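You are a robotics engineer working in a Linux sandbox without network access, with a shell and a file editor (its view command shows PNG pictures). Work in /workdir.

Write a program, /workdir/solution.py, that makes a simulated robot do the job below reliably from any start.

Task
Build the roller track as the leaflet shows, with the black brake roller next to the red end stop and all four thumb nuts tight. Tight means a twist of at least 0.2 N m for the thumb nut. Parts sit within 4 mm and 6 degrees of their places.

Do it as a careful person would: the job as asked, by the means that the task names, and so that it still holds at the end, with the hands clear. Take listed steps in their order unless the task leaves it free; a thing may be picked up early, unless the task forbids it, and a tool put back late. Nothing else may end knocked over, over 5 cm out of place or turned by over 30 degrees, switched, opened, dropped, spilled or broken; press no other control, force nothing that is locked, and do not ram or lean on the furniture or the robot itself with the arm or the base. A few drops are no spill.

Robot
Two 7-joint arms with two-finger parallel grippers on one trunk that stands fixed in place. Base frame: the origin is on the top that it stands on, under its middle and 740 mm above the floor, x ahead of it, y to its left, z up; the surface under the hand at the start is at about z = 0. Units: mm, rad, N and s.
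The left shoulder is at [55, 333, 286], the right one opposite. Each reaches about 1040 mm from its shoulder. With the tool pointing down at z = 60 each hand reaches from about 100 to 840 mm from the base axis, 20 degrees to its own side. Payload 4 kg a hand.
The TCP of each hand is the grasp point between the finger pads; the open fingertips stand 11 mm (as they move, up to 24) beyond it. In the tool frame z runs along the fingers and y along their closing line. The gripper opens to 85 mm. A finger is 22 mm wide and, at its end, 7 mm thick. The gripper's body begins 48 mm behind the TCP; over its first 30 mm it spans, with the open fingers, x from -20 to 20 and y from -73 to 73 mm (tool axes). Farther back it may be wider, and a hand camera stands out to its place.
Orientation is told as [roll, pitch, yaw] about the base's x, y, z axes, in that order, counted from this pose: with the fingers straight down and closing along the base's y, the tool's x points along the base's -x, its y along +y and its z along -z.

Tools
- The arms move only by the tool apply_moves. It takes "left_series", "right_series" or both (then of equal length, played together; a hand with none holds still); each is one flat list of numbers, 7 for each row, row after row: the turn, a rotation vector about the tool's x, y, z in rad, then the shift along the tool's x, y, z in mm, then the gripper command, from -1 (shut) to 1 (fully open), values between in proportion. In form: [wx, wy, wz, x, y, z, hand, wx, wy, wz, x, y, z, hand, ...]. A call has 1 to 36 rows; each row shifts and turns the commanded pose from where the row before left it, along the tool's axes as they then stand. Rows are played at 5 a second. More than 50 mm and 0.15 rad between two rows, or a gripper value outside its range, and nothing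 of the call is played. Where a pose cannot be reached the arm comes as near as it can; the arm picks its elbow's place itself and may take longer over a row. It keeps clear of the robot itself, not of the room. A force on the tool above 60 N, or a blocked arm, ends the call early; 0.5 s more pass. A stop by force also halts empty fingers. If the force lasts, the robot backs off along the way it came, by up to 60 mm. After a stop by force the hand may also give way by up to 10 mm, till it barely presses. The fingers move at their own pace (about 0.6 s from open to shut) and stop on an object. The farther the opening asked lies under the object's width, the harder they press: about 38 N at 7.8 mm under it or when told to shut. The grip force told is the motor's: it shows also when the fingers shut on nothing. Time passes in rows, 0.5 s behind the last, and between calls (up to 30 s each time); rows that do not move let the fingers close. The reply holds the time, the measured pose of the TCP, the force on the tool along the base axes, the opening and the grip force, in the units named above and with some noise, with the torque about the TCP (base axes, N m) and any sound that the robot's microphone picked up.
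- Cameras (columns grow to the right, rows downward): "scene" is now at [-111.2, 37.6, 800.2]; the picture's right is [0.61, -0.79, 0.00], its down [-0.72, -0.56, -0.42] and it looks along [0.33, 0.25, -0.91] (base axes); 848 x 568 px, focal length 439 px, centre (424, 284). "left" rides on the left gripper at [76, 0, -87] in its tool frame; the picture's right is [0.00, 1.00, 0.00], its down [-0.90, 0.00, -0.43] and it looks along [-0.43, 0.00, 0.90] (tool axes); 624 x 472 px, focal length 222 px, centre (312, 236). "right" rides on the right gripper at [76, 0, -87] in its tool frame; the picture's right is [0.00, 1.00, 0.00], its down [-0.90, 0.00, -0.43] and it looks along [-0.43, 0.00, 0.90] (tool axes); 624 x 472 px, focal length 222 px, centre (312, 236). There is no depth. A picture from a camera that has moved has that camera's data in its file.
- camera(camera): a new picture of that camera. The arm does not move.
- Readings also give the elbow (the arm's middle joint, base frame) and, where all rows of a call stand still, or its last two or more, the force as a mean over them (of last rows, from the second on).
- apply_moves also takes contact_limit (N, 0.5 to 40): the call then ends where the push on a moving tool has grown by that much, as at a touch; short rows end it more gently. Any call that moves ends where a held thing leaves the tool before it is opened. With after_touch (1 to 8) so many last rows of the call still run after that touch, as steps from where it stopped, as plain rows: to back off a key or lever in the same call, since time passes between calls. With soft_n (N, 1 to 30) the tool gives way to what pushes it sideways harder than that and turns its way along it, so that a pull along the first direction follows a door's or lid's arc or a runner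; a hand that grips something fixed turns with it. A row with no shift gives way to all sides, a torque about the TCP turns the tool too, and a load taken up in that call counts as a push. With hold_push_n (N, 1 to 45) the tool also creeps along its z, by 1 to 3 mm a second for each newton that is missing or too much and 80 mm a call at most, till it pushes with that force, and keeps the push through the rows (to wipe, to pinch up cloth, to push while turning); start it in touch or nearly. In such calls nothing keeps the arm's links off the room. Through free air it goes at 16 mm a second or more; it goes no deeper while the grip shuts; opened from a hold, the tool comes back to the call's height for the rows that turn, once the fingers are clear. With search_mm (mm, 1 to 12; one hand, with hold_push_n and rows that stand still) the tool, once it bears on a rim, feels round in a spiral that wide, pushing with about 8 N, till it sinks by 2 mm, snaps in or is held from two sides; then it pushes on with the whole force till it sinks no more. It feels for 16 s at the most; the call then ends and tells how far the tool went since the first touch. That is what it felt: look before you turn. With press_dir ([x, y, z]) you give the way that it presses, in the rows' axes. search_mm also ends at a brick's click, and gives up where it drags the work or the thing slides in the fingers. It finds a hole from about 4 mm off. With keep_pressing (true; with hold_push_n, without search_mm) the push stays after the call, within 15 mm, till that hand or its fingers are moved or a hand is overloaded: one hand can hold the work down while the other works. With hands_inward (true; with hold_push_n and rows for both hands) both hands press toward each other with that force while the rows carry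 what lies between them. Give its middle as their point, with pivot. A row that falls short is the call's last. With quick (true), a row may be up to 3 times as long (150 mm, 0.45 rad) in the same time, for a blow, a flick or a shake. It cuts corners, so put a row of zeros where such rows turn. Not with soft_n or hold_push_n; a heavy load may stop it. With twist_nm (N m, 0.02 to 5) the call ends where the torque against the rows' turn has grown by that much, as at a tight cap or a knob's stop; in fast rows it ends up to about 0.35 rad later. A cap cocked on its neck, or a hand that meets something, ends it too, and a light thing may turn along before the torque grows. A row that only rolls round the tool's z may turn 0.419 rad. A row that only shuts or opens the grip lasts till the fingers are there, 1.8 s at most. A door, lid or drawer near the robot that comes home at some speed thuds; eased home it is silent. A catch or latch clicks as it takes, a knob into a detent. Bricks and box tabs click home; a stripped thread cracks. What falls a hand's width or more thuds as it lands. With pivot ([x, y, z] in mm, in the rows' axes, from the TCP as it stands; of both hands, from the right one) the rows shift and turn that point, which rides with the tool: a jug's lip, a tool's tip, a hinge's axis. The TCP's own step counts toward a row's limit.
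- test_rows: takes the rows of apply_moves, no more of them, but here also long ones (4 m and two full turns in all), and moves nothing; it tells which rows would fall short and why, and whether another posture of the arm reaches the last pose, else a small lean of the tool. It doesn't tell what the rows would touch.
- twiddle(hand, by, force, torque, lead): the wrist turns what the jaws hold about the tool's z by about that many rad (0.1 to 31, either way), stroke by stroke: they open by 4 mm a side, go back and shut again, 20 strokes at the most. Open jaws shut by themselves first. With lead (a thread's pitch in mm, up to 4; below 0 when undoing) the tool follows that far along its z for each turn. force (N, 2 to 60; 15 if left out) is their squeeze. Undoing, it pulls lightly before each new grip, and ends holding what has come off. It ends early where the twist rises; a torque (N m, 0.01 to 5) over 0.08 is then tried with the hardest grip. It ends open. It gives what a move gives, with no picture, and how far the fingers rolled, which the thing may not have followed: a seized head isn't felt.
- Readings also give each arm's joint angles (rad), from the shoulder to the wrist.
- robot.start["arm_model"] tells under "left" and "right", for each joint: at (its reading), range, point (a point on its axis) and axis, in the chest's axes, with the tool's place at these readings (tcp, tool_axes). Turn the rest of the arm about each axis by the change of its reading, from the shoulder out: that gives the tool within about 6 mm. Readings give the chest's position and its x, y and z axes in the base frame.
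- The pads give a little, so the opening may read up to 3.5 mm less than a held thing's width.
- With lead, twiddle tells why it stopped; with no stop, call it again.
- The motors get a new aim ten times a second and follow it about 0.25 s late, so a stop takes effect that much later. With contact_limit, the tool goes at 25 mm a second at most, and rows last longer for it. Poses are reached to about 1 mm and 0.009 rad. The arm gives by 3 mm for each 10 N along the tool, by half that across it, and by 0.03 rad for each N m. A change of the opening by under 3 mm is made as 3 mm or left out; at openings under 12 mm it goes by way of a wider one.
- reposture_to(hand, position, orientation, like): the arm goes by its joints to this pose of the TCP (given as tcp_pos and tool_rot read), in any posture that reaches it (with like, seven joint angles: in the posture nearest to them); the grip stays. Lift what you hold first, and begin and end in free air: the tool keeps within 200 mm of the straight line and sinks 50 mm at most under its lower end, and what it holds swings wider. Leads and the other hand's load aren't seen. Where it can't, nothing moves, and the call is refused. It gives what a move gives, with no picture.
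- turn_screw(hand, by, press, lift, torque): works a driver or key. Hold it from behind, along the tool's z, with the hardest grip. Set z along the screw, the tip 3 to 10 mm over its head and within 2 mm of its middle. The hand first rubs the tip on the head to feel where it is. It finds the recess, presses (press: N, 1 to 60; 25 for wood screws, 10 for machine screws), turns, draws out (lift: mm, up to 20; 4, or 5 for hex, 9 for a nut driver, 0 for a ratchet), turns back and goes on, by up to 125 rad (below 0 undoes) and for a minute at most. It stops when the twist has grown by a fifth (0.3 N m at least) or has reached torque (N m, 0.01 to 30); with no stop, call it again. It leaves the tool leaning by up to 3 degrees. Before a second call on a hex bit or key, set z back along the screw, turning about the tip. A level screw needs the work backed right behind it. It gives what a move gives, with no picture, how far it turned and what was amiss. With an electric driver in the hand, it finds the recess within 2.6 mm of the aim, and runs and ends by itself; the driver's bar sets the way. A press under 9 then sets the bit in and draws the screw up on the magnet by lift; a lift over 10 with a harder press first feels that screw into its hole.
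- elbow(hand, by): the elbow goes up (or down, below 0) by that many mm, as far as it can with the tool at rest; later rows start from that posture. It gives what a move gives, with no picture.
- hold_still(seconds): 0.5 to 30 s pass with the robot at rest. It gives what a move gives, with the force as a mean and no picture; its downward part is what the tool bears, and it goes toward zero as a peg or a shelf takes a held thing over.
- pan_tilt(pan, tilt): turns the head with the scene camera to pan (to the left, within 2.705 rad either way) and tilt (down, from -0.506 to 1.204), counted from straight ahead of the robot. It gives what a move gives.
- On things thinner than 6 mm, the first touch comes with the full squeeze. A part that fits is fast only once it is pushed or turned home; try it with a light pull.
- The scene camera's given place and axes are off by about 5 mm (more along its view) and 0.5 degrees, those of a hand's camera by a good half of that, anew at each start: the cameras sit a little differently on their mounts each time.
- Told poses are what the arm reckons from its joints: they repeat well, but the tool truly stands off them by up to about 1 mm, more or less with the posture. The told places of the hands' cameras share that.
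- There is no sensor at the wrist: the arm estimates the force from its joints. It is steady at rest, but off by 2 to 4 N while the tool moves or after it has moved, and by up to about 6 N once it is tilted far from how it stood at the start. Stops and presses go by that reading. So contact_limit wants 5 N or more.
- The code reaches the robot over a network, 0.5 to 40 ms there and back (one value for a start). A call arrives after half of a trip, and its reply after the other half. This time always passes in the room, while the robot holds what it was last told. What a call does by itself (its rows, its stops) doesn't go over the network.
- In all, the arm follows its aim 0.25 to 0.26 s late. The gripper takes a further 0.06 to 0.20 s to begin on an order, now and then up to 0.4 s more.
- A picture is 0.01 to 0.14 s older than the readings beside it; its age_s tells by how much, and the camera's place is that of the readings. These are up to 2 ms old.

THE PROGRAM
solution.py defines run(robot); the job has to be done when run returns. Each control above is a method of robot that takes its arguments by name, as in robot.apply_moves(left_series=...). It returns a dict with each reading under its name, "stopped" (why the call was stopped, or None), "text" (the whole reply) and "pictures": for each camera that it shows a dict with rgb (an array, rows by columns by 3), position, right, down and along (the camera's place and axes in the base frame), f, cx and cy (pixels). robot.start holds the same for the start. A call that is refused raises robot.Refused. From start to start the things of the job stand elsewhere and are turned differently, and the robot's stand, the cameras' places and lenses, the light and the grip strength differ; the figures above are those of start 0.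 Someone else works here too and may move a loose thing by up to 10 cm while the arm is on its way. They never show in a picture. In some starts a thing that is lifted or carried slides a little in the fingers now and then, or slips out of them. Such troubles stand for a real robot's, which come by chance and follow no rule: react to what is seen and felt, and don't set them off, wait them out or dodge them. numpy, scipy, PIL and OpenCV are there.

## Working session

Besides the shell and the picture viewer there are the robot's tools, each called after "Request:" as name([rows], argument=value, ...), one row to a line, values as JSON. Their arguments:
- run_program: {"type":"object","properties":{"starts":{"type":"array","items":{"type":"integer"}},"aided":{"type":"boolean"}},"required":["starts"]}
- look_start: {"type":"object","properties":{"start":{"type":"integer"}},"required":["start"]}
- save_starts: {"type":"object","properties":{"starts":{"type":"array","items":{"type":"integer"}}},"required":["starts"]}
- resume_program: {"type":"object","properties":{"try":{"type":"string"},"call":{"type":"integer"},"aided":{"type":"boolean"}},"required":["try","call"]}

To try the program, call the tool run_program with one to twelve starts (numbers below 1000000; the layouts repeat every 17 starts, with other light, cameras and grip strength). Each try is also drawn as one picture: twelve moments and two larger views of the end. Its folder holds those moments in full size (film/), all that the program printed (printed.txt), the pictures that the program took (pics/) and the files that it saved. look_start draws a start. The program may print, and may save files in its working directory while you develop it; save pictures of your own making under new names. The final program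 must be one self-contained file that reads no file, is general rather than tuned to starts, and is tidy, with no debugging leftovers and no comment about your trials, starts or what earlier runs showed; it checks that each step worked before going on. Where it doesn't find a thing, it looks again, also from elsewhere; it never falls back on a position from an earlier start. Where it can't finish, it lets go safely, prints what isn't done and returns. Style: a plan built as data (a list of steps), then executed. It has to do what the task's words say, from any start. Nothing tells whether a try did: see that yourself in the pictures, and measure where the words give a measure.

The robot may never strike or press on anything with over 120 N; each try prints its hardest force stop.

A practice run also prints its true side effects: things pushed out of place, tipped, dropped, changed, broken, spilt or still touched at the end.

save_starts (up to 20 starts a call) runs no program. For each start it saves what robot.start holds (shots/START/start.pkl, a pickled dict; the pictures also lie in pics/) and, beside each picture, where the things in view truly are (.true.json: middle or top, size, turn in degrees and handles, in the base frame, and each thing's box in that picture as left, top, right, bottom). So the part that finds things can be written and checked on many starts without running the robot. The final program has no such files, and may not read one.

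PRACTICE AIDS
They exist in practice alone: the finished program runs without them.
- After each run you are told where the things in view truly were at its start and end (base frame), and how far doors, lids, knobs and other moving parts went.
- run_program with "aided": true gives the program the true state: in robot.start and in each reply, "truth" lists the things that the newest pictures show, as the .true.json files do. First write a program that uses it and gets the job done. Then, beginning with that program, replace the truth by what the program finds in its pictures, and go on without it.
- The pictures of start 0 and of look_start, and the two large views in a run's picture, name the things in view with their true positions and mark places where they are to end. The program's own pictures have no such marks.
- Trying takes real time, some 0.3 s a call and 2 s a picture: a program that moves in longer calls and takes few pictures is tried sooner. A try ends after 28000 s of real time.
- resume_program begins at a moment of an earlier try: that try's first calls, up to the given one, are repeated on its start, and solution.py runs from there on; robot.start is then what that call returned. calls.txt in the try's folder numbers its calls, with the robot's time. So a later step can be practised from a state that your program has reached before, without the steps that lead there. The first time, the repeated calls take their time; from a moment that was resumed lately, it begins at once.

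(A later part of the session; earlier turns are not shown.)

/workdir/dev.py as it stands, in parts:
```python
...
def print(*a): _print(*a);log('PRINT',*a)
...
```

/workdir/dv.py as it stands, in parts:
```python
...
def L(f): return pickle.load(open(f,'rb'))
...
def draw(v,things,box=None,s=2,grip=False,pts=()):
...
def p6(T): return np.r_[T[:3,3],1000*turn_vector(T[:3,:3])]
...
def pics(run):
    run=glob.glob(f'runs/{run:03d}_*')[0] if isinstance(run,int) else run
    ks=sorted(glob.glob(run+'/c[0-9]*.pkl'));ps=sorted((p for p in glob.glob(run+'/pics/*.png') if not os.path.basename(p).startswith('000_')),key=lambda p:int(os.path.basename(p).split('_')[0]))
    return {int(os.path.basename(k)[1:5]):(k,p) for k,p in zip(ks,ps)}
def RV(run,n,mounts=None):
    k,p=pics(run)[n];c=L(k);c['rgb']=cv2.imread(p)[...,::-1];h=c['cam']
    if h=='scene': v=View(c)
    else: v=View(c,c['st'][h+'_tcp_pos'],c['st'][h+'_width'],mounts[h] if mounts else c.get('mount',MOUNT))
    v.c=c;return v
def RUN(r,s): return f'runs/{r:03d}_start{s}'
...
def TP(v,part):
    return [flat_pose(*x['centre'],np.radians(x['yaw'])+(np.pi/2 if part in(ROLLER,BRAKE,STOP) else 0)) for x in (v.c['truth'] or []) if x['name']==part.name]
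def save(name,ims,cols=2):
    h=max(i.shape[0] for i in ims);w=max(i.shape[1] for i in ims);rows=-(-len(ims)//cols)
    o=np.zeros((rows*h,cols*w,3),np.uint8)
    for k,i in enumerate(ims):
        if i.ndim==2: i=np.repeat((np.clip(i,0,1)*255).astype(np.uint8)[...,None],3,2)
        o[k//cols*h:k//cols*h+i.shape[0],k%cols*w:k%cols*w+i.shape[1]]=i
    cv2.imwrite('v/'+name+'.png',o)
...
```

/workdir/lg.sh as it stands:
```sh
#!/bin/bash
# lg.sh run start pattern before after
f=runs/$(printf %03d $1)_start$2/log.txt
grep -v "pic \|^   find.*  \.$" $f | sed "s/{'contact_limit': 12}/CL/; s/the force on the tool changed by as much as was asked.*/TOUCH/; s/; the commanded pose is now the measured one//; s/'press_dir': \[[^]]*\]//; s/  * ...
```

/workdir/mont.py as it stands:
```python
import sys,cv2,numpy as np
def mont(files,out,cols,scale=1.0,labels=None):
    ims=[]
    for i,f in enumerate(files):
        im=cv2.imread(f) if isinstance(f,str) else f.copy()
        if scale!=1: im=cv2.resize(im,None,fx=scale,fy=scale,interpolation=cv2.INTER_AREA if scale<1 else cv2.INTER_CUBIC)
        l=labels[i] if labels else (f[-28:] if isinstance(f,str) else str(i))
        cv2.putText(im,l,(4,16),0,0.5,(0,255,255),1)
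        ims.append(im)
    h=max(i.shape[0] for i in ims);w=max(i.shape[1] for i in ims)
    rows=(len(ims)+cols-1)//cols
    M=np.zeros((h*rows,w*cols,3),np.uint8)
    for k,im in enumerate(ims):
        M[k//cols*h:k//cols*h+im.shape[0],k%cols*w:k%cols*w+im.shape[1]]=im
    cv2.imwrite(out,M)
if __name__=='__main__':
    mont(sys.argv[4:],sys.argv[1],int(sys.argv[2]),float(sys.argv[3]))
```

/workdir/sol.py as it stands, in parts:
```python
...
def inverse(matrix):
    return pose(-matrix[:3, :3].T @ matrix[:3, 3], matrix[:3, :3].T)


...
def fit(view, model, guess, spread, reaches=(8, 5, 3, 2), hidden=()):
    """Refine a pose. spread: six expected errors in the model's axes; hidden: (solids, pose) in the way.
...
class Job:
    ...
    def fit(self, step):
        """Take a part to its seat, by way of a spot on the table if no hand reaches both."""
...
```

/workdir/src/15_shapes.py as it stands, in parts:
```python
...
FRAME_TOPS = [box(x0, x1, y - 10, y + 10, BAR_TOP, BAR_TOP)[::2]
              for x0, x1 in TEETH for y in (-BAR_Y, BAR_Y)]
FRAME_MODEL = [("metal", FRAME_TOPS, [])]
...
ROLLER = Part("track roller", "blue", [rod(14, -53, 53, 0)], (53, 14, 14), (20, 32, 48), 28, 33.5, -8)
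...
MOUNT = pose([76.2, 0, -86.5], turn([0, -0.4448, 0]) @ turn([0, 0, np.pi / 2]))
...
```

View /workdir/start0/pics/000_scene.png

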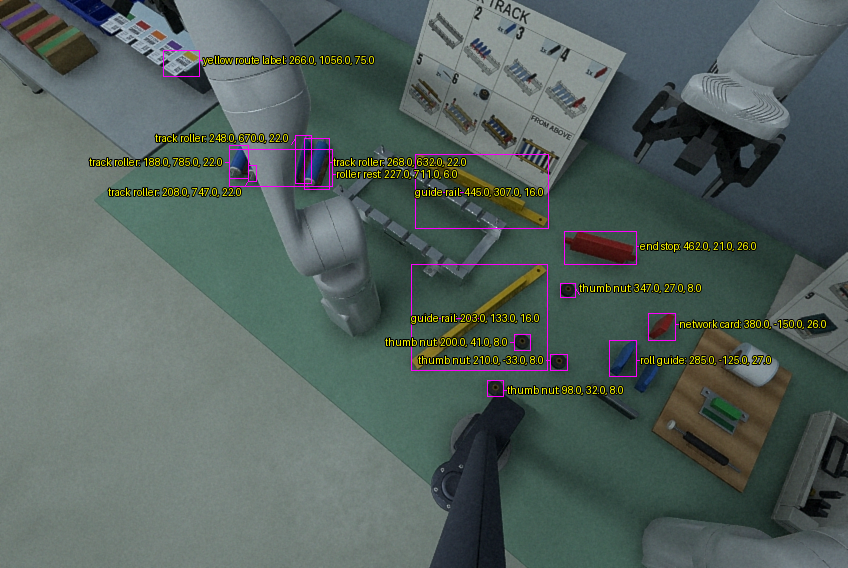

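```bash
cd /workdir && ls runs/013_start0 | head -20; ls runs/013_start0/film; for s in 0 1 2 3 4 5 7 8 9 12 14 15; do echo "--- $s"; grep -h "PRINT\|END" runs/013_start$s/log.txt | cut -c1-150; done
```

```text
c0003.pkl
c0005.pkl
c0007.pkl
c0009.pkl
c0012.pkl
c0014.pkl
c0016.pkl
c0018.pkl
c0021.pkl
c0026.pkl
c0028.pkl
c0033.pkl
c0036.pkl
c0041.pkl
c0043.pkl
c0048.pkl
c0051.pkl
c0056.pkl
c0058.pkl
c0064.pkl
00_0s.png
01_30s.png
02_57s.png
03_82s.png
04_107s.png
05_140s.png
06_159s.png
07_203s.png
08_252s.png
09_319s.png
10_387s.png
11_469s.png
--- 0
PRINT fit track roller 4: the fingers came down on something
PRINT fit the end stop: stopped in row 7 (left hand): the held thing left the tool; the commanded pose is now the measured one
PRINT fit the end stop: no end stop found within reach
PRINT fit the end stop: no end stop found within reach
PRINT fit the end stop: no end stop found within reach
PRINT fit the end stop: no end stop found within reach
PRINT fit the end stop: no end stop found within reach
PRINT Not done: fit the end stop; fit guide rail 1; fit guide rail 2; fit thumb nut 1; tighten thumb nut 1; fit thumb nut 2; tighten thumb nut 2; fit 
END 265 468.7
--- 1
PRINT fit track roller 4: the fingers came down on something
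PRINT fit the end stop: stopped in row 6 (right hand): the held thing left the tool; the commanded pose is now the measured one
PRINT fit thumb nut 2: the fingers did not get the thumb nut
PRINT The track is built.
END 458 877.2
--- 2
PRINT fit thumb nut 1: stopped in row 5 (right hand): the held thing left the tool; the commanded pose is now the measured one
PRINT tighten thumb nut 1: stopped in row 27 (left hand): the held thing left the tool; the commanded pose is now the measured one
PRINT tighten thumb nut 1: stopped in row 31 (left hand): the held thing left the tool; the commanded pose is now the measured one
PRINT The track is built.
END 390 821.3
--- 3
PRINT fit track roller 3: the fingers came down on something
PRINT fit guide rail 1: the guide rail is not in its seat
PRINT fit guide rail 1: the guide rail did not go into its seat
PRINT check the track: not confirmed: fit guide rail 1
PRINT Not done: check the track
END 454 875.9
--- 4
PRINT fit thumb nut 1: stopped in row 12 (left hand): the held thing left the tool; the commanded pose is now the measured one
PRINT The track is built.
END 371 754.8
--- 5
PRINT fit track roller 3: the fingers came down on something
PRINT fit thumb nut 3: out of reach
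PRINT check the track: not confirmed: fit guide rail 1
PRINT Not done: check the track
END 391 755.2
--- 7
PRINT fit track roller 3: the fingers came down on something
PRINT fit thumb nut 1: the thumb nut is not in its seat
PRINT fit thumb nut 1: the fingers came down on something
PRINT fit thumb nut 1: the fingers came down on something
PRINT fit thumb nut 1: the fingers came down on something
PRINT fit thumb nut 1: the fingers came down on something
PRINT fit thumb nut 1: the fingers came down on something
PRINT Not done: fit thumb nut 1; tighten thumb nut 1; fit thumb nut 2; tighten thumb nut 2; fit thumb nut 3; tighten thumb nut 3; fit thumb nut 4; tig
END 241 274.7
--- 8
PRINT fit track roller 3: the fingers came down on something
PRINT fit the end stop: stopped in row 5 (left hand): the held thing left the tool; the commanded pose is now the measured one
PRINT fit guide rail 2: the guide rail did not go into its seat
PRINT tighten thumb nut 1: stopped in row 8 (left hand): the held thing left the tool; the commanded pose is now the measured one
PRINT tighten thumb nut 1: stopped in row 32 (left hand): the held thing left the tool; the commanded pose is now the measured one
PRINT tighten thumb nut 1: stopped in row 26 (left hand): the force on the tool passed its limit at 60 N (the readings are from after the stop); the c
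PRINT fit thumb nut 3: stopped in row 3 (left hand): the force on the tool passed its limit at 60 N (the readings are from after the stop); the comman
PRINT The track is built.
END 454 883.7
--- 9
PRINT fit track roller 4: the fingers came down on something
PRINT fit guide rail 1: the guide rail did not go into its seat
PRINT The track is built.
END 463 916.5
--- 12
PRINT tighten thumb nut 3: the fingers did not get the nut
PRINT tighten thumb nut 3: the fingers did not get the nut
PRINT tighten thumb nut 3: stopped in row 24 (left hand): the held thing left the tool; the commanded pose is now the measured one
PRINT tighten thumb nut 3: the fingers did not get the nut
PRINT tighten thumb nut 3: stopped in row 25 (left hand): the held thing left the tool; the commanded pose is now the measured one
PRINT tighten thumb nut 3: stopped in row 28 (left hand): the held thing left the tool; the commanded pose is now the measured one
PRINT Not done: tighten thumb nut 3; fit thumb nut 4; tighten thumb nut 4; check the track
END 358 702.6
--- 14
PRINT fit track roller 3: the fingers came down on something
PRINT fit track roller 4: out of reach
PRINT fit track roller 4: out of reach
PRINT fit track roller 4: out of reach
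PRINT fit track roller 4: out of reach
PRINT fit track roller 4: out of reach
PRINT fit track roller 4: out of reach
PRINT Not done: fit track roller 4; fit the brake roller; fit the end stop; fit guide rail 1; fit guide rail 2; fit thumb nut 1; tighten thumb nut 1; 
END 315 179.2
--- 15
PRINT fit track roller 3: the fingers came down on something
PRINT fit track roller 3: the fingers came down on something
PRINT fit track roller 3: the track roller is not in its seat
PRINT fit track roller 3: the track roller is not in its seat
PRINT fit track roller 3: the track roller is not in its seat
PRINT fit track roller 3: the track roller is not in its seat
PRINT Not done: fit track roller 3; fit track roller 4; fit the brake roller; fit the end stop; fit guide rail 1; fit guide rail 2; fit thumb nut 1; t
END 150 179.1
```

```bash
cd /workdir && for s in 0 1 8; do echo "--- $s"; W=230 ./lg.sh 13 $s "PRINT fit the end stop" 6 6; done; echo; W=230 ./lg.sh 13 4 "PRINT fit thumb" 6 6
```

```text
--- 0
 choose left -1.04 [461. 25.1 25.8 109.2 0. ] lean -0.2 off -4 relay False
 [112 l 1 t=152.3] [462.3 20.5 87.7] w 27.5 0.0 F [-0.5 -0.5 1.1] Tz 0.2 q [ 0.3 1. -0.8 0. ] 
 [113 l 7 t=154.3] CL [462.5 20.8 55.6] w 27.5 0.1 F [0.1 0.6 1.9] Tz 0.18 q [ 0.3 1. -0.8 -0. ] 
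 [114 l 1 t=155.2] [462.6 20.8 55.7] w 15.9 37.7 F [0.3 0.7 2.3] Tz 0.17 q [ 0.3 1. -0.8 -0. ] 
 measure_load [ 5.9 0.3 29.2 2.2 186.7 -2.6] change [ -3.6 -0.9 -13.3] err [-0.8 -0.3 -0.1] 0.3
 [116 l 16 t=156.9] [453.3 49.8 142.3] w 0.0 30.5 F [0.8 1.1 1.7] Tz 0.05 q [ 0.2 0.9 -0.8 -0. ] stopped in row 7 (left hand): the held thing left the tool
PRINT fit the end stop: stopped in row 7 (left hand): the held thing left the tool
 [117 l 1 t=158.1] [453.7 49.9 142.6] w 34.0 0.1 F [1.4 1.2 1.8] Tz 0.1 q [ 0.2 0.9 -0.8 -0. ] 
 [118 l 2 t=159.0] [452.8 49.8 177.6] w 34.0 0.1 F [ 0.3 0.7 -0.5] Tz -0.11 q [ 0.2 0.8 -0.9 -0. ] 
 [121 l 11 t=162.5] [304.5 -8.3 215.5] w 85.3 0.1 F [0.9 0. 0.5] Tz 0.12 q [ 0.2 0.7 -1.3 0.7] 
 [123 l 21 t=168.5] [304.5 751. 214.4] w 85.3 0.0 F [ 0.5 -0.1 0.7] Tz 0.15 q [-1.7 0.9 -1.4 1.6] 
 [125 l 12 t=171.8] [375. 370.9 215. ] w 85.3 0.0 F [-0.9 0.4 0.4] Tz 0.04 q [-0.7 0.6 -1. -0.2] 
 [127 l 12 t=175.1] [184.6 6. 215.2] w 85.3 0.0 F [0.3 0.6 0.7] Tz 0.07 q [ 0.2 0.5 -1. -1.4] 
--- 1
 choose right -1.92 [ 390.4 -455.2 26. -179.9 -0. ] lean -0.0 off 0 relay False
 [117 r 1 t=158.8] [ 391.1 -454.9 87.3] w 27.7 0.0 F [ 0.7 -1. -1. ] Tz -0.11 q [-0.3 0.5 0.1 0.4] 
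 [118 r 7 t=160.7] CL [ 390.6 -455.4 53.9] w 27.7 0.0 F [0.2 1.5 0.7] Tz -0.03 q [-0.3 0.5 0. 0.4] 
 [119 r 1 t=161.8] [ 391.7 -455.6 53.9] w 16.0 23.0 F [1.7 0.9 2.1] Tz -0.01 q [-0.3 0.5 0. 0.4] 
 measure_load [-1.7 -0.1 28.1 -1.1 -5.5 0.7] change [ 1.7 -0.6 -5.5] err [-0.1 0.5 -0.2] 0.1
 [121 r 12 t=163.5] [ 390.5 -444.6 140.5] w 0.0 19.2 F [-0.5 0.8 -1.2] Tz -0.06 q [-0.3 0.3 0.1 0.4] stopped in row 6 (right hand): the held thing left the tool
PRINT fit the end stop: stopped in row 6 (right hand): the held thing left the tool
 [122 r 1 t=164.6] [ 390.4 -444.3 140.5] w 33.9 0.0 F [-0.3 -0.4 -0.9] Tz -0.11 q [-0.3 0.3 0.1 0.4] 
 [123 r 2 t=165.6] [ 390.4 -444.2 175.7] w 33.9 0.0 F [ 2.1 0.3 -0.5] Tz -0.01 q [-0.3 0.3 0.1 0.4] 
 find end stop 0.84 [ 387.9 -456. 25.9 0.3 0. ] err [-0.1 -1. -0.1] 0.3 .
 choose right -1.85 [ 387.9 -456. 25.9 -179.7 -0. ] lean -0.0 off 0 relay False
 [126 r 3 t=167.1] [ 387.7 -455.9 109.6] w 28.1 0.0 F [ 0.6 2.2 -0.9] Tz 0.08 q [-0.3 0.4 0.1 0.4] 
 find end stop 0.85 [ 388.1 -455.7 25.7 0.2 0. ] err [ 0.1 -0.7 -0.3] 0.2 .
--- 8
 choose left -1.62 [ 430.8 -89.9 25.9 -146.1 -0. ] lean -0.0 off 0 relay False
 [117 l 1 t=155.4] [431.6 -89.8 87.8] w 28.4 0.1 F [0. 2. 0.2] Tz -0.03 q [ 0.7 0.8 -0.2 -1.6] 
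 [118 l 7 t=157.3] CL [431.7 -90.3 53.8] w 28.4 0.1 F [-0.3 1.4 0.9] Tz 0.08 q [ 0.7 0.9 -0.2 -1.6] 
 [119 l 1 t=158.4] [431.6 -90.2 53.8] w 16.0 43.8 F [-0.5 1.5 0.8] Tz 0.08 q [ 0.7 0.9 -0.2 -1.6] 
 measure_load [ 7.4 -0.3 27.3 1.6 -4.4 0.9] change [-7.4 0.1 -4.4] err [-0.4 0.2 0.5] -0.3
 [121 l 13 t=159.8] [431.3 -89.6 139.5] w 0.0 31.9 F [ 0.1 1.5 -0.9] Tz 0.09 q [ 0.7 0.7 -0.2 -1.5] stopped in row 5 (left hand): the held thing left the tool
PRINT fit the end stop: stopped in row 5 (left hand): the held thing left the tool
 [122 l 1 t=160.9] [431.3 -89.6 139.5] w 34.0 0.1 F [ 0. 1.7 -1. ] Tz 0.08 q [ 0.7 0.7 -0.2 -1.5] 
 [123 l 2 t=161.8] [431.2 -89.8 174.3] w 34.0 0.0 F [-0.7 1.5 -0.9] Tz -0.01 q [ 0.7 0.7 -0.2 -1.5] 
 find end stop 0.89 [442.4 -83.9 25.8 33.7 -0. ] err [-0.6 0.1 -0.2] -0.3 .
 choose left -2.45 [ 442.4 -83.9 25.8 -146.3 0. ] lean -0.0 off 0 relay False
 [126 l 3 t=163.3] [442.4 -83.4 110.1] w 28.0 0.1 F [0.7 0.6 0.2] Tz 0.06 q [ 0.7 0.8 -0.2 -1.5] 
 find end stop 0.91 [442.7 -84.1 26. 33.7 0. ] err [-0.3 -0.1 -0. ] -0.3 .

 [162 l 2 t=221.4] [293.6 11.4 49.9] w 36.3 0.0 F [ 0.8 -1.3 1.1] Tz -0.02 q [ 0.6 0.7 -0.4 -1. ] 
 [163 l 3 t=222.5] [298.6 14. 52.1] w 36.3 0.0 F [ 0.6 -1.5 0.3] Tz 0.09 q [ 0.6 0.6 -0.4 -1. ] 
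 [164 l 5 t=224.0] CL [298.4 14.1 27.6] w 36.3 0.0 F [0.9 0.7 1.3] Tz 0.02 q [ 0.7 0.7 -0.4 -1. ] 
 [165 l 1 t=224.9] [298.5 14.1 28.6] w 26.7 27.9 F [0.8 0.5 0.9] Tz -0.03 q [ 0.7 0.7 -0.4 -1. ] 
 measure_load [ 0.2 0.2 18.8 0.5 -0.5 -0. ] change [-0.2 1.3 -0.5] err [ 1.8 -1.3 1.8]
 [167 l 23 t=228.2] [402. 258.1 110.9] w 0.0 19.9 F [ 0.6 -0.8 -0.5] Tz -0.03 q [-0.1 0.4 -0.3 -0.8] heard: thud | stopped in row 12 (left hand): the held thing left the tool
PRINT fit thumb nut 1: stopped in row 12 (left hand): the held thing left the tool
 [168 l 1 t=229.3] [402. 258.1 110.9] w 34.0 0.0 F [ 0.6 -0.7 -0.5] Tz -0.03 q [-0.1 0.4 -0.3 -0.8] 
 [169 l 2 t=230.2] [402.2 258.5 146. ] w 34.0 0.1 F [ 0.3 -2.6 -1.2] Tz -0.07 q [-0.1 0.3 -0.4 -0.8] 
 find thumb nut 0.76 [395. 197.3 8. 0.1 -0. ] err [1. 0.3 0. ] .
 choose left -1.96 [ 395. 197.3 8. -179.9 0. ] lean -0.0 off 0 relay False
 [172 l 4 t=231.7] [395. 197.4 109. ] w 37.0 0.1 F [0.3 0. 1.7] Tz -0.09 q [ 0.1 0.5 -0.4 -0.7] 
 find thumb nut 0.78 [395.1 197.2 8.1 0.3 -0. ] err [1.1 0.2 0.1] .
```

```bash
cd /workdir && W=230 ./lg.sh 13 15 "== 4" 0 75
```

```text
== 4 fit track roller 3 call 48 t=68.1 cpu=7
 find track roller 0.93 [136.8 179.7 20.2 46. -0. ] err [-1.2 0.7 -1.8] -0.0; 0.91 [105.5 209.9 20.2 46. -0. ] err [-1.5 0.9 -1.8] 0.0 .
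 [49 l 15 t=72.3] [245.1 291.8 340.8] w 33.5 0.1 F [0.1 0.3 0.8] Tz 0.01 q [ 2.3 0.4 2.6 -1.4] 
 choose right -0.86 [ 136.8 179.7 20.2 -134. 0. ] lean -0.0 off 0 relay False
 [51 r 31 t=79.0] [137.2 179.7 108.8] w 33.5 0.0 F [0.8 0.1 0. ] Tz -0.18 q [ 1.5 0.7 0.2 -0.5] 
 find track roller 0.83 [142.8 178.5 21.7 46.1 -0. ] err [ 4.8 -0.5 -0.3] 0.1; 0.74 [111.3 208.7 20.6 46.1 0. ] err [ 4.3 -0.3 -1.4] 0.1 .
 choose right -1.68 [ 142.8 178.5 21.7 -133.9 0. ] lean -0.0 off 0 relay False
 [54 r 2 t=80.3] [143.6 178.2 71. ] w 33.5 0.0 F [ 1.2 -0.6 0.5] Tz 0.1 q [ 1.5 0.7 0.2 -0.5] 
 [55 r 7 t=82.2] CL [143. 178.8 50.3] w 33.5 0.1 F [ 0.1 -0.6 0.6] Tz -0.09 q [ 1.5 0.8 0.2 -0.5] stopped in row 7 (right hand): TOUCH
 [56 r 3 t=83.6] CL [143.1 179.8 45.3] w 33.5 0.1 F [0.3 1.4 1.3] Tz -0.05 q [ 1.5 0.8 0.2 -0.5] stopped in row 3 (right hand): TOUCH
PRINT fit track roller 3: the fingers came down on something
 [57 r 1 t=84.5] [143.1 179.1 46.4] w 40.4 0.1 F [-2. 1.7 2.3] Tz -0.14 q [ 1.5 0.8 0.2 -0.5] 
 [58 r 4 t=85.8] [143.9 178. 107.8] w 40.4 0.1 F [ 0.8 -1.1 -0.5] Tz -0.08 q [ 1.5 0.7 0.2 -0.5] 
 find track roller 0.82 [143. 178.3 21.4 46. -0. ] err [ 5. -0.7 -0.6] 0.0; 0.71 [111.1 208.5 20. 46. 0. ] err [ 4.1 0.5 -2. ] 0.0 .
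 choose right -1.65 [ 143. 178.3 21.4 -134. 0. ] lean -0.0 off 0 relay False
 [61 r 2 t=87.3] [143.5 176.7 108.5] w 33.5 0.1 F [ 1.5 0.1 -1.8] Tz -0.09 q [ 1.5 0.7 0.2 -0.5] 
 find track roller 0.82 [143. 178.3 21.4 46.1 -0. ] err [ 5. -0.7 -0.6] 0.1; 0.75 [111.1 208.4 20.2 46.2 0. ] err [ 4.1 0.4 -1.8] 0.2 .
 choose right -1.67 [ 143. 178.3 21.4 -133.9 0. ] lean -0.0 off 0 relay False
 [64 r 2 t=88.7] [143.3 176.6 71. ] w 33.5 0.0 F [ 0.1 -0.2 1.1] Tz 0.14 q [ 1.5 0.7 0.2 -0.5] 
 [65 r 3 t=89.9] [143.3 178.9 71.3] w 33.5 0.1 F [ 0.9 -0.4 -0.3] Tz 0.06 q [ 1.5 0.7 0.2 -0.5] 
 [66 r 7 t=91.8] CL [142.9 178.9 51.1] w 33.2 0.1 F [-0.6 -2. 2.5] Tz -0.07 q [ 1.5 0.8 0.2 -0.5] stopped in row 7 (right hand): TOUCH
 [67 r 3 t=93.0] CL [142. 180. 50.2] w 33.5 0.0 F [-0.4 -1.7 1.6] Tz -0.06 q [ 1.5 0.8 0.2 -0.5] stopped in row 3 (right hand): TOUCH
PRINT fit track roller 3: the fingers came down on something
 [68 r 1 t=94.1] [143.6 178.5 50.5] w 40.4 0.1 F [0.2 0. 0.4] Tz -0.03 q [ 1.5 0.8 0.2 -0.5] 
 [69 r 3 t=95.2] [143.3 179.2 109.3] w 40.4 0.1 F [ 1.5 -1. 0.3] Tz -0.22 q [ 1.5 0.7 0.2 -0.5] 
 find track roller 0.82 [143.3 178.2 21.5 46. -0. ] err [ 4.3 -0.8 -0.5] 0.0; 0.66 [111.5 208.3 20.4 46.1 0. ] err [ 3.5 0.3 -1.6] 0.1 .
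 choose right -1.65 [ 143.3 178.2 21.5 -134. 0. ] lean -0.0 off 0 relay False
 [72 r 2 t=96.8] [144.2 177. 109.7] w 33.5 0.0 F [ 1.2 -0.7 -0.6] Tz -0.18 q [ 1.5 0.7 0.2 -0.5] 
 find track roller 0.82 [143.1 178.2 21.4 46. -0. ] err [ 4.1 -0.8 -0.6] -0.0; 0.75 [111.2 208.4 20. 46.1 0. ] err [ 3.2 0.4 -2. ] 0.1 .
 choose right -1.65 [ 143.1 178.2 21.4 -134. 0. ] lean -0.0 off 0 relay False
 [75 r 2 t=98.1] [144.9 177. 71.3] w 33.5 0.0 F [ 0.8 0.3 -0.1] Tz 0.06 q [ 1.5 0.7 0.2 -0.5] 
 [76 r 3 t=99.2] [143.2 178.3 70.9] w 33.5 0.0 F [ 1.7 -0.3 -0.2] Tz 0.03 q [ 1.5 0.7 0.2 -0.5] 
 [77 r 7 t=101.2] CL [141.6 180.1 41.6] w 33.2 0.0 F [-1.7 0.9 6. ] Tz 0.0 q [ 1.5 0.8 0.1 -0.5] 
 [78 r 1 t=101.9] CL [141.3 180.2 35.1] w 33.2 0.1 F [-0.7 1.5 3.5] Tz 0.02 q [ 1.5 0.8 0.1 -0.5] 
 [79 r 1 t=102.8] [141.2 179.9 36.1] w 27.2 30.3 F [-0.5 1.2 4.1] Tz 0.01 q [ 1.5 0.8 0.1 -0.5] 
 measure_load [ 0.9 3.4 12.5 0.3 -3.7 -4.2] change [-0.9 3.4 -3.7] err [5.2 0.2 1.6] 0.2
 [81 r 16 t=107.0] [ 286.2 -140.3 112.1] w 27.2 31.1 F [ 1.4 0.4 -1.4] Tz -0.13 q [0.8 0.3 0.2 0.2] 
 measure_load [ 0.7 3.5 12.9 0.4 -13.5 -6.9] change [ 0.2 -0.4 -9.8] err [ 5.2 -0.2 0.2] 0.5
 seat_in [ 2.2 -1.3 0.3 0. 0. 3. ]
 [83 r 2 t=108.5] [ 289.4 -139.3 71.9] w 27.2 30.7 F [ 1.4 -1.2 -0.1] Tz -0.03 q [0.8 0.4 0.2 0.3] 
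 [84 r 3 t=109.6] [ 288.5 -136.9 72.3] w 27.2 30.5 F [ 1.2 -0.1 -0.8] Tz 0.07 q [0.8 0.4 0.2 0.3] 
 [85 r 7 t=111.4] CL [ 290.7 -138.1 55.3] w 27.2 30.7 F [ 2.5 -2.5 1.6] Tz 0.07 q [0.8 0.5 0.1 0.3] stopped in row 6 (right hand): TOUCH
 [86 r 4 t=112.7] {'hold_push_n': 8, } [ 290.6 -138. 55.4] w 27.2 30.5 F [ 3.8 -4. 6.7] Tz 0.13 q [0.8 0.5 0.1 0.3] 
 [87 r 4 t=115.9] {'hold_push_n': 8, , 'search_mm': 4} [ 291.4 -140.1 43.1] w 27.2 30.5 F [-0.4 -0.7 1.5] Tz 0.09 q [0.7 0.5 0.1 0.3] the right tool went since the first touch: [1.0, -2.3, -11.9] | stopped in row 4 (right hand): i
 [88 r 1 t=117.3] [ 291.4 -140.1 43.1] w 33.2 0.0 F [-0.2 -0.4 0.2] Tz 0.03 q [0.7 0.5 0.1 0.3] 
 [89 r 4 t=118.6] [ 291.6 -140.5 109.5] w 33.2 0.0 F [ 1.7 -0.8 -0.2] Tz -0.22 q [0.8 0.3 0.2 0.2] 
 seat_in [ 2.2 -1.4 0.2 0. 0. 3.2]
 seated fit track roller 3 NONE err [ 0.4 1.8 -0. ] 0.2
PRINT fit track roller 3: the track roller is not in its seat
 [91 r 1 t=119.7] [ 291.6 -140.4 109.4] w 40.4 0.0 F [ 1.1 -0.8 0.2] Tz -0.23 q [0.8 0.3 0.2 0.2] 
 [92 r 2 t=120.6] [ 291.9 -140.3 144.7] w 40.4 0.0 F [ 0.9 -0.4 -0.8] Tz -0.08 q [0.8 0.2 0.2 0.2] 
 find track roller 0.82 [ 293.5 -142.8 28. 45.2 -1.3] err [ 4.5 -0.8 -2. ] 0.2 .
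 choose right -7.38 [ 293.5 -142.8 28. -134.8 1.3] lean -0.0 off 0 relay False
 [95 r 2 t=122.0] [ 294.9 -142.7 109.5] w 33.2 0.1 F [1.1 0.1 0.2] Tz 0.09 q [0.8 0.3 0.2 0.2] 
 find track roller 0.82 [ 294. -142.5 29.1 45.2 -0.7] err [ 5. -0.5 -0.9] 0.2 .
 choose right -7.38 [ 294. -142.5 29.1 -134.8 0.7] lean -0.0 off 0 relay False
 seat_in [ 2.5 -0.8 0.2 0. 0. 3.1]
 seated fit track roller 3 NONE err [ 0.4 1.8 -0. ] 0.2
 [98 r 2 t=123.3] [ 294.1 -142.1 79.4] w 33.2 0.0 F [1.1 0.5 0.2] Tz 0.1 q [0.8 0.4 0.1 0.2] 
 [99 r 7 t=125.2] CL [ 294.8 -142.2 44.8] w 33.2 0.1 F [0.8 0.4 0.9] Tz 0.21 q [0.7 0.5 0.1 0.3] 
 [100 r 1 t=126.2] [ 292.7 -140.4 45.1] w 27.6 31.1 F [-3.1 4.6 0.9] Tz 0.06 q [0.7 0.5 0.1 0.3] 
 measure_load [ 0.8 3.4 14.5 0.3 12.6 0. ] change [-0.8 1.4 12.6] err [ 5.5 -0.3 0.5] 0.5
 [102 r 6 t=128.3] [ 287.1 -138.1 115.1] w 27.6 30.7 F [ 1.6 -0.3 -1.7] Tz -0.03 q [0.8 0.3 0.1 0.2] 
 measure_load [ 0.9 3.5 14.7 0.4 9.9 -1.8] change [-0.1 -0.1 -2.7] err [ 5.1 -0. 0.4] 0.4
 seat_in [ 2.5 -0.7 0.3 0. 0. 2.9]
 [104 r 2 t=129.8] [ 289.5 -137.1 74.7] w 27.6 30.5 F [-0.6 -0.1 -0.8] Tz 0.04 q [0.8 0.4 0.1 0.2] 
 [105 r 7 t=132.1] CL [ 291.8 -139.2 45.3] w 27.2 31.3 F [2.4 0.4 2.4] Tz 0.1 q [0.8 0.5 0.1 0.3] stopped in row 7 (right hand): TOUCH
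 [106 r 1 t=133.5] [ 291.8 -139.2 45.3] w 33.2 0.1 F [ 1.6 0.3 -0.5] Tz 0.08 q [0.8 0.5 0.1 0.3] 
 [107 r 4 t=134.8] [ 291.6 -139.5 109.3] w 33.2 0.2 F [ 0.5 -0.7 -1.7] Tz 0.04 q [0.8 0.3 0.2 0.2] 
 seat_in [ 2.4 -0.6 0. 0. 0. 3.2]
 seated fit track roller 3 NONE err [-0.6 0.8 -0. ] 0.2
PRINT fit track roller 3: the track roller is not in its seat
 [109 r 1 t=135.8] [ 291.7 -139.4 109.1] w 40.4 0.1 F [ 0.8 -0.4 -1.5] Tz 0.06 q [0.8 0.3 0.2 0.2] 
 [110 r 2 t=136.8] [ 292.5 -139.2 144.8] w 40.4 0.1 F [-0.2 -1. -0.6] Tz -0.11 q [0.8 0.2 0.2 0.2] 
 find track roller 0.82 [ 294.2 -142.1 28.9 45.5 -0. ] err [ 4.2 -1.1 -1.1] 0.5 .
 choose right -7.36 [ 294.2 -142.1 28.9 -134.5 0. ] lean -0.0 off 0 relay False
```

```bash
cd /workdir && for s in 0 1 2 3 4 5 7 8 9 12 14 15; do echo "--- $s"; grep -h "^   calibrate" runs/013_start$s/log.txt | sed 's/  */ /g; s/leaflets.*//' | cut -c1-200; done; W=200 ./lg.sh 13 15 "== 1" 0 16
```

```text
--- 0
 calibrate [304.8 371.2 -0.2 -90.1 0. ] [ 2.5 -1.1 -4.1 0.3 0.8 1.7] [ 1.5 -1. 3.7 -5.3 -5. 0.7] 
--- 1
 calibrate [ 304.5 -129.4 -0. -90. 0. ] [ 0.3 -0.8 1.2 4.1 5.3 -1.1] [-0.1 -1.1 0.1 3.7 0.7 -2.1] 
--- 2
 calibrate [304.9 270.6 -0. -89.9 0. ] [ 1.9 1.3 -1.4 -1.2 2.5 -1.6] [ 1.8 1.1 1. 1. -0.8 2.7] 
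--- 3
 calibrate [304.4 70.4 -0.1 -90.1 0. ] [-2.6 3.1 -1.2 -2.1 1.3 -1.2] [-0.4 2.2 2.5 -0.3 -3.4 -0.8] 
--- 4
 calibrate [304.9 420.7 -0.1 -89.9 0. ] [ 1.3 -0.8 -1.5 -1.3 0.6 1. ] [ 0.6 1.2 2. 5.2 -4.3 -2.6] 
--- 5
 calibrate [254.4 420.1 0. -90. 0. ] [ 0.2 0.3 -1.6 -3.7 4.2 3.3] [ 0. -0.3 -4.3 2.9 -2.4 2.7] 
--- 7
 calibrate [304.9 171. -0.1 -90.1 0. ] [-0.9 -0.7 -2.3 4.8 -2.3 -2.6] [-1.1 0.7 2.9 0.5 0.6 -1.7] 
--- 8
 calibrate [304.1 270.7 -0. -90. 0. ] [-3.1 1.6 2. 1.3 -3.7 2.3] [ 2. -1.5 0.7 2.3 5.8 -1.2] 
--- 9
 calibrate [305. 70.5 -0. -89.8 0. ] [ 1.1 1.1 1.4 3.2 -0.7 -0.1] [ 1.9 0.9 -2.4 -0.6 -1.9 -0.4] 
--- 12
 calibrate [305. 519.4 0.1 -89.9 0. ] [-0.3 2.2 -1.8 -4.4 7.1 -6.1] [ 0.3 0.3 -4.5 -1. -1.7 -0.3] 
--- 14
 calibrate [ 307.4 -158.3 -0. -44.9 0. ] [ 0.9 1.2 -3.5 9.1 -2.1 2.9] [ 3.5 -0.6 -3.6 -2.8 -2. -0.6] 
--- 15
 calibrate [ 307.1 -157.9 -0. -44.8 0. ] [ 0.9 -2.4 6.9 0.6 1.3 -4.3] [ 1. 0.9 2.1 -2.8 6. -6.4] 
== 1 measure the frame call 0 t=0 cpu=2
 [1 l 14 t=4.6] [250. 329.7 340.4] w 85.2 0.1 F [ 0.5 0.4 -0.7] Tz 0.13 q [ 0.4 -0.3 0.2 1.8] 
 [2 r 13 t=7.7] [ 298.7 -151.2 149.7] w 85.2 0.1 F [ 0. -0.7 0.1] Tz -0.09 q [ 1.1 0.2 0.6 -2. ] 
 [4 r 13 t=10.8] [ 299.6 -151. 149.8] w 85.2 0.1 F [ 1.6 -0.3 0. ] Tz -0.09 q [ 0.9 0.2 0.3 -0.6] 
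 [6 r 9 t=13.2] [ 299.6 -221. 149.7] w 85.2 0.1 F [-0.1 -0.3 0.2] Tz 0.11 q [0.5 0.1 0.1 0.5] 
 [8 r 19 t=17.6] [ 299.5 -150.9 149.8] w 85.2 0.0 F [ 1.3 -1.1 -1.3] Tz 0.07 q [ 0.4 0.2 -0.3 2.4] 
 [10 r 22 t=22.5] [ 133.8 -753.8 310.2] w 85.2 0.0 F [1.7 0. 0.1] Tz -0.01 q [-0.9 0.3 0.7 2.2] 
 [11 l 15 t=26.2] [ 298.8 -150.9 150.4] w 85.2 0.0 F [-0.5 -0.3 0. ] Tz -0.07 q [ 0.8 0.8 -0.3 2. ] 
 [13 l 10 t=28.8] [ 298.7 -151. 150.9] w 85.2 0.2 F [ 0. 0. -2.2] Tz 0.01 q [1.4 0.8 0.2 0.9] 
 [15 l 17 t=32.7] [ 299.1 -151.1 150.9] w 85.2 0.0 F [-0.5 -0.4 -1.2] Tz -0.03 q [ 1.5 0.7 0.6 -0.7] 
 [17 l 9 t=35.1] [ 299.5 -150.8 150.9] w 85.2 0.0 F [-0.8 -0.8 0. ] Tz -0.12 q [ 1.3 0.7 0.7 -1.2] 
 calibrate [ 307.1 -157.9 -0. -44.8 0. ] [ 0.9 -2.4 6.9 0.6 1.3 -4.3] [ 1. 0.9 2.1 -2.8 6. -6.4] leaflets [449. 13.5 0. 46. 0. ]
== 2 fit track roller 1 call 18 t=35.1 cpu=4
 find track roller 0.75 [103.6 217.2 18.2 45.3 -0. ] err [-3.4 8.2 -3.8] -0.7; 0.73 [196.4 125.8 18.2 45.6 -0. ] err [-3.6 6.8 -3.8] -0.4; 0.72 [226.9 95.7 18.1 45.8 0. ] err [-4.1 6.7 -3.9] -0.2; 0.7
 choose left -1.44 [ 226.9 95.7 18.1 -134.2 -0. ] lean -0.0 off 0 relay False
 [20 l 7 t=39.4] [226.8 96.5 109.9] w 33.5 0.1 F [-0.3 -0.7 0. ] Tz 0.06 q [ 1.6 0.4 0.9 -1.2] 
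 find track roller 0.82 [230.4 89.2 21.2 46. -0. ] err [-0.6 0.2 -0.8] -0.0; 0.70 [132.6 182. 15.7 46. -0. ] err [-5.4 3. -6.3] 0.0; 0.64 [ 98.5 214.6 13.7 45.8 0. ] err [-8.5 5.6 -8.3] -0.2; 0.72 [19
```

```bash
cd /workdir && cat > a1.py <<'E'
from dv import *
ims=[]
for n in (12,14,16,18):
    pass
run=RUN(13,15)
ks=[n for n in pics(run) if n<22]
print(ks)
for n in ks[:8]:
    v=RV(run,n);print(n,v.c['cam'])
    ims.append(draw(v,[],s=1))
save('a',ims,4)
E
python3 a1.py
```

```text
[3, 5, 7, 9, 12, 14, 16, 18, 21]
3 right
5 right
7 right
9 right
12 left
14 left
16 left
18 left
```

View /workdir/v/a.png

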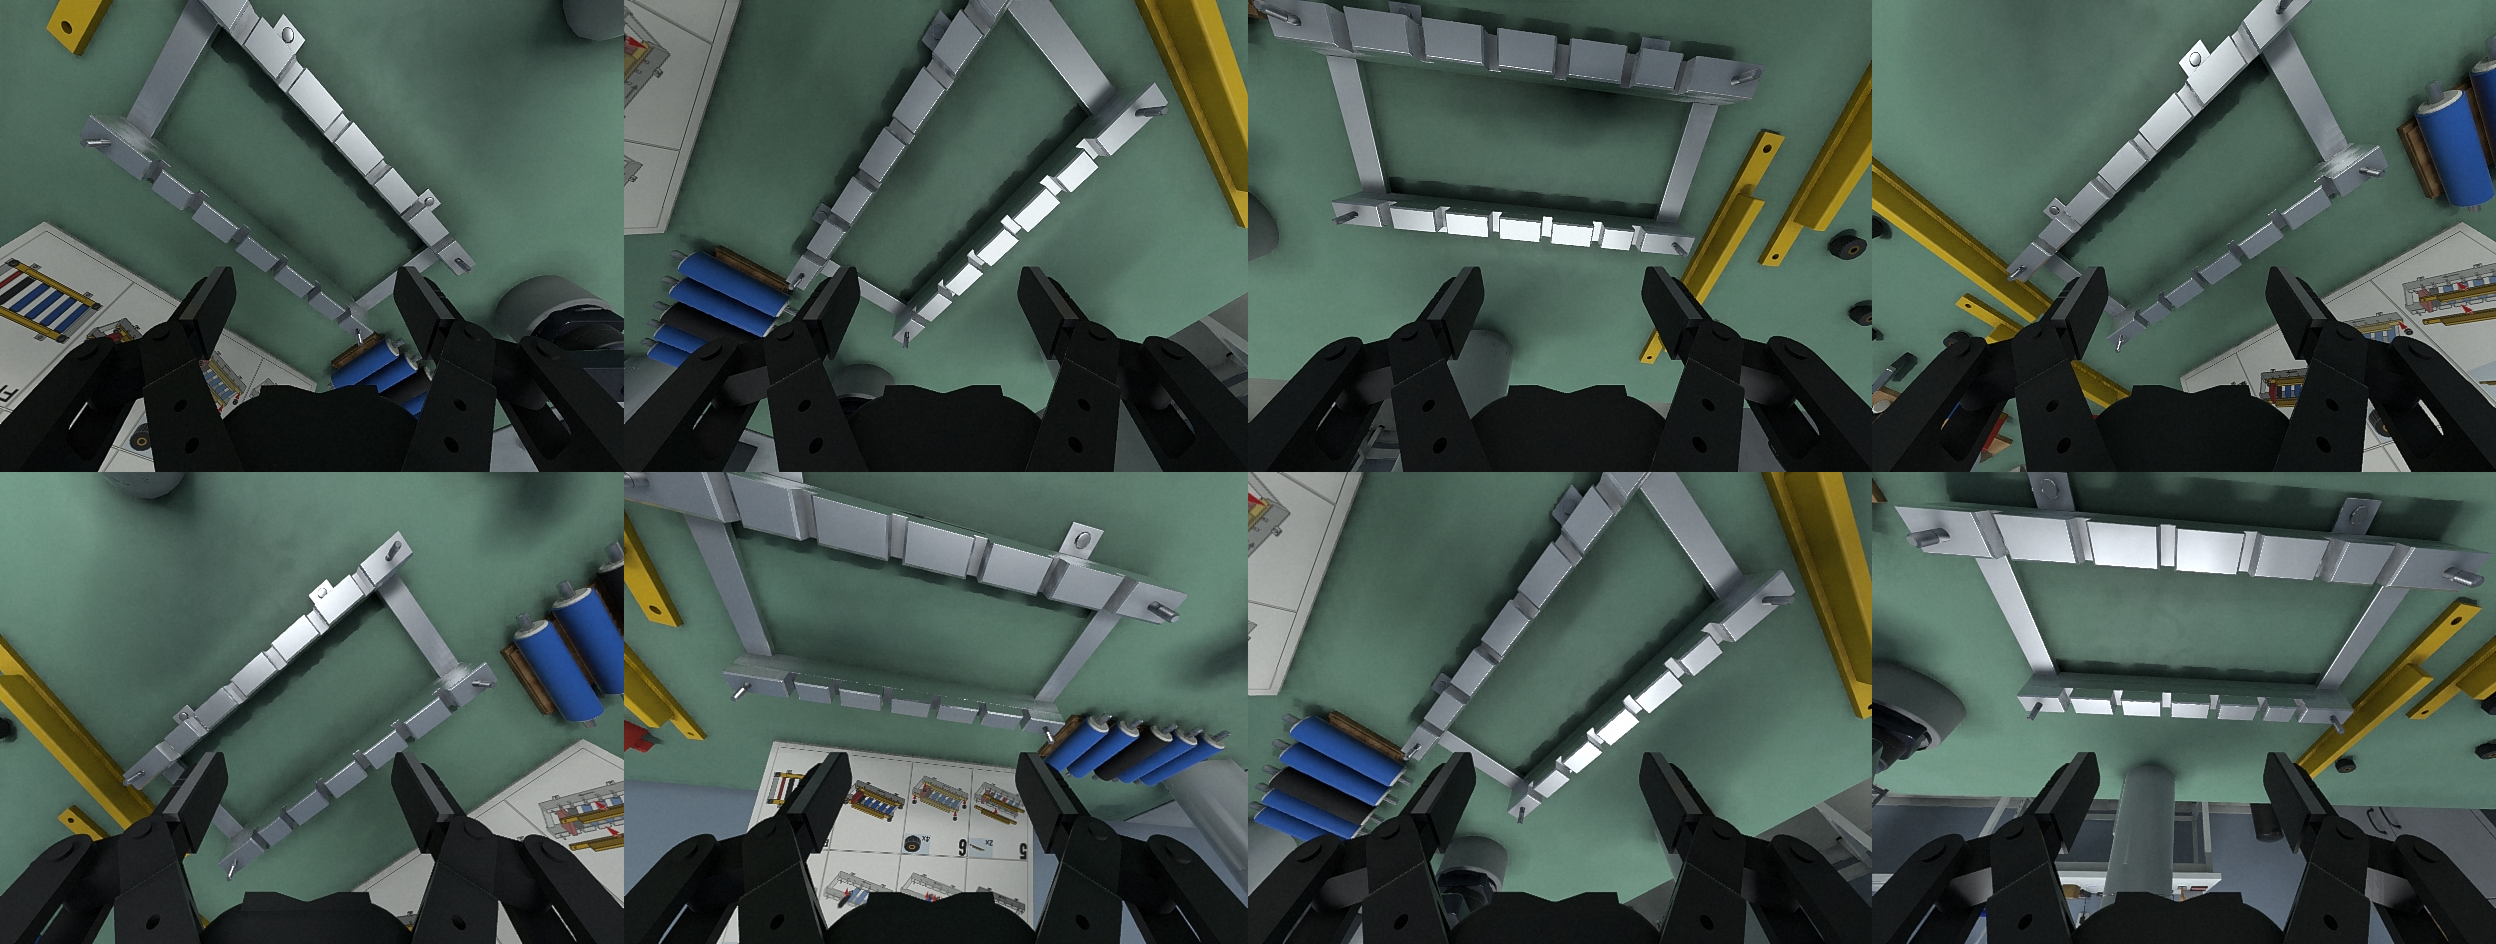

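```bash
cd /workdir && cat > a1.py <<'E'
from dv import *
run=RUN(13,15)
S=L(run+'/s02.pkl');print(p6(S['frame']),[p6(inverse(MOUNT)@a['mount']) for a in S['arms']])
ims=[]
for n in (3,5,7,9):
    v=RV(run,n,dict(right=S['arms'][1]['mount']))
    ims.append(draw(v,[(FRAME_TOPS,S['frame'])],s=2)[:700])
    P,s=fit(v,FRAME_MODEL,S['frame'],[3,3,3,.001,.001,.01]);print(n,p6(inverse(S['frame'])@P),s)
print(list(pics(run)))
for n in (52,82):
    v=RV(run,n);print(v.c['st']['right_width'],v.c['f'],v.c['cx'])
    ims.append(draw(v,[(FRAME_TOPS,S['frame'])]+[(ROLLER.solids,T) for T in TP(v,ROLLER)],s=2,grip=True)[:700])
save('a',ims,2)
E
python3 a1.py
```

```text
[ 307.1  -157.86   -0.05    0.      0.   -781.67] [array([ 0.95, -2.38,  6.93,  0.6 ,  1.32, -4.33]), array([ 0.98,  0.89,  2.06, -2.77,  6.01, -6.36])]
3 [ 0.64 -3.6   0.86 -0.16  0.25  2.6 ] 0.7517123287671232
5 [ 4.56 -1.25  0.38 -0.03  0.22  4.28] 0.7526132404181185
7 [ 3.91  2.3   0.53  0.02 -0.06  2.71] 0.7
9 [-2.83  1.02  0.76  0.01 -0.17  1.96] 0.7512864493996569
[3, 5, 7, 9, 12, 14, 16, 18, 21, 26, 28, 33, 36, 41, 43, 48, 52, 59, 62, 70, 73, 80, 82, 90, 93, 96, 101, 103, 108, 111, 114, 119, 121, 126, 129, 132, 137, 139, 146, 149]
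33.5 221.6 312.0
27.2 221.6 312.0
```

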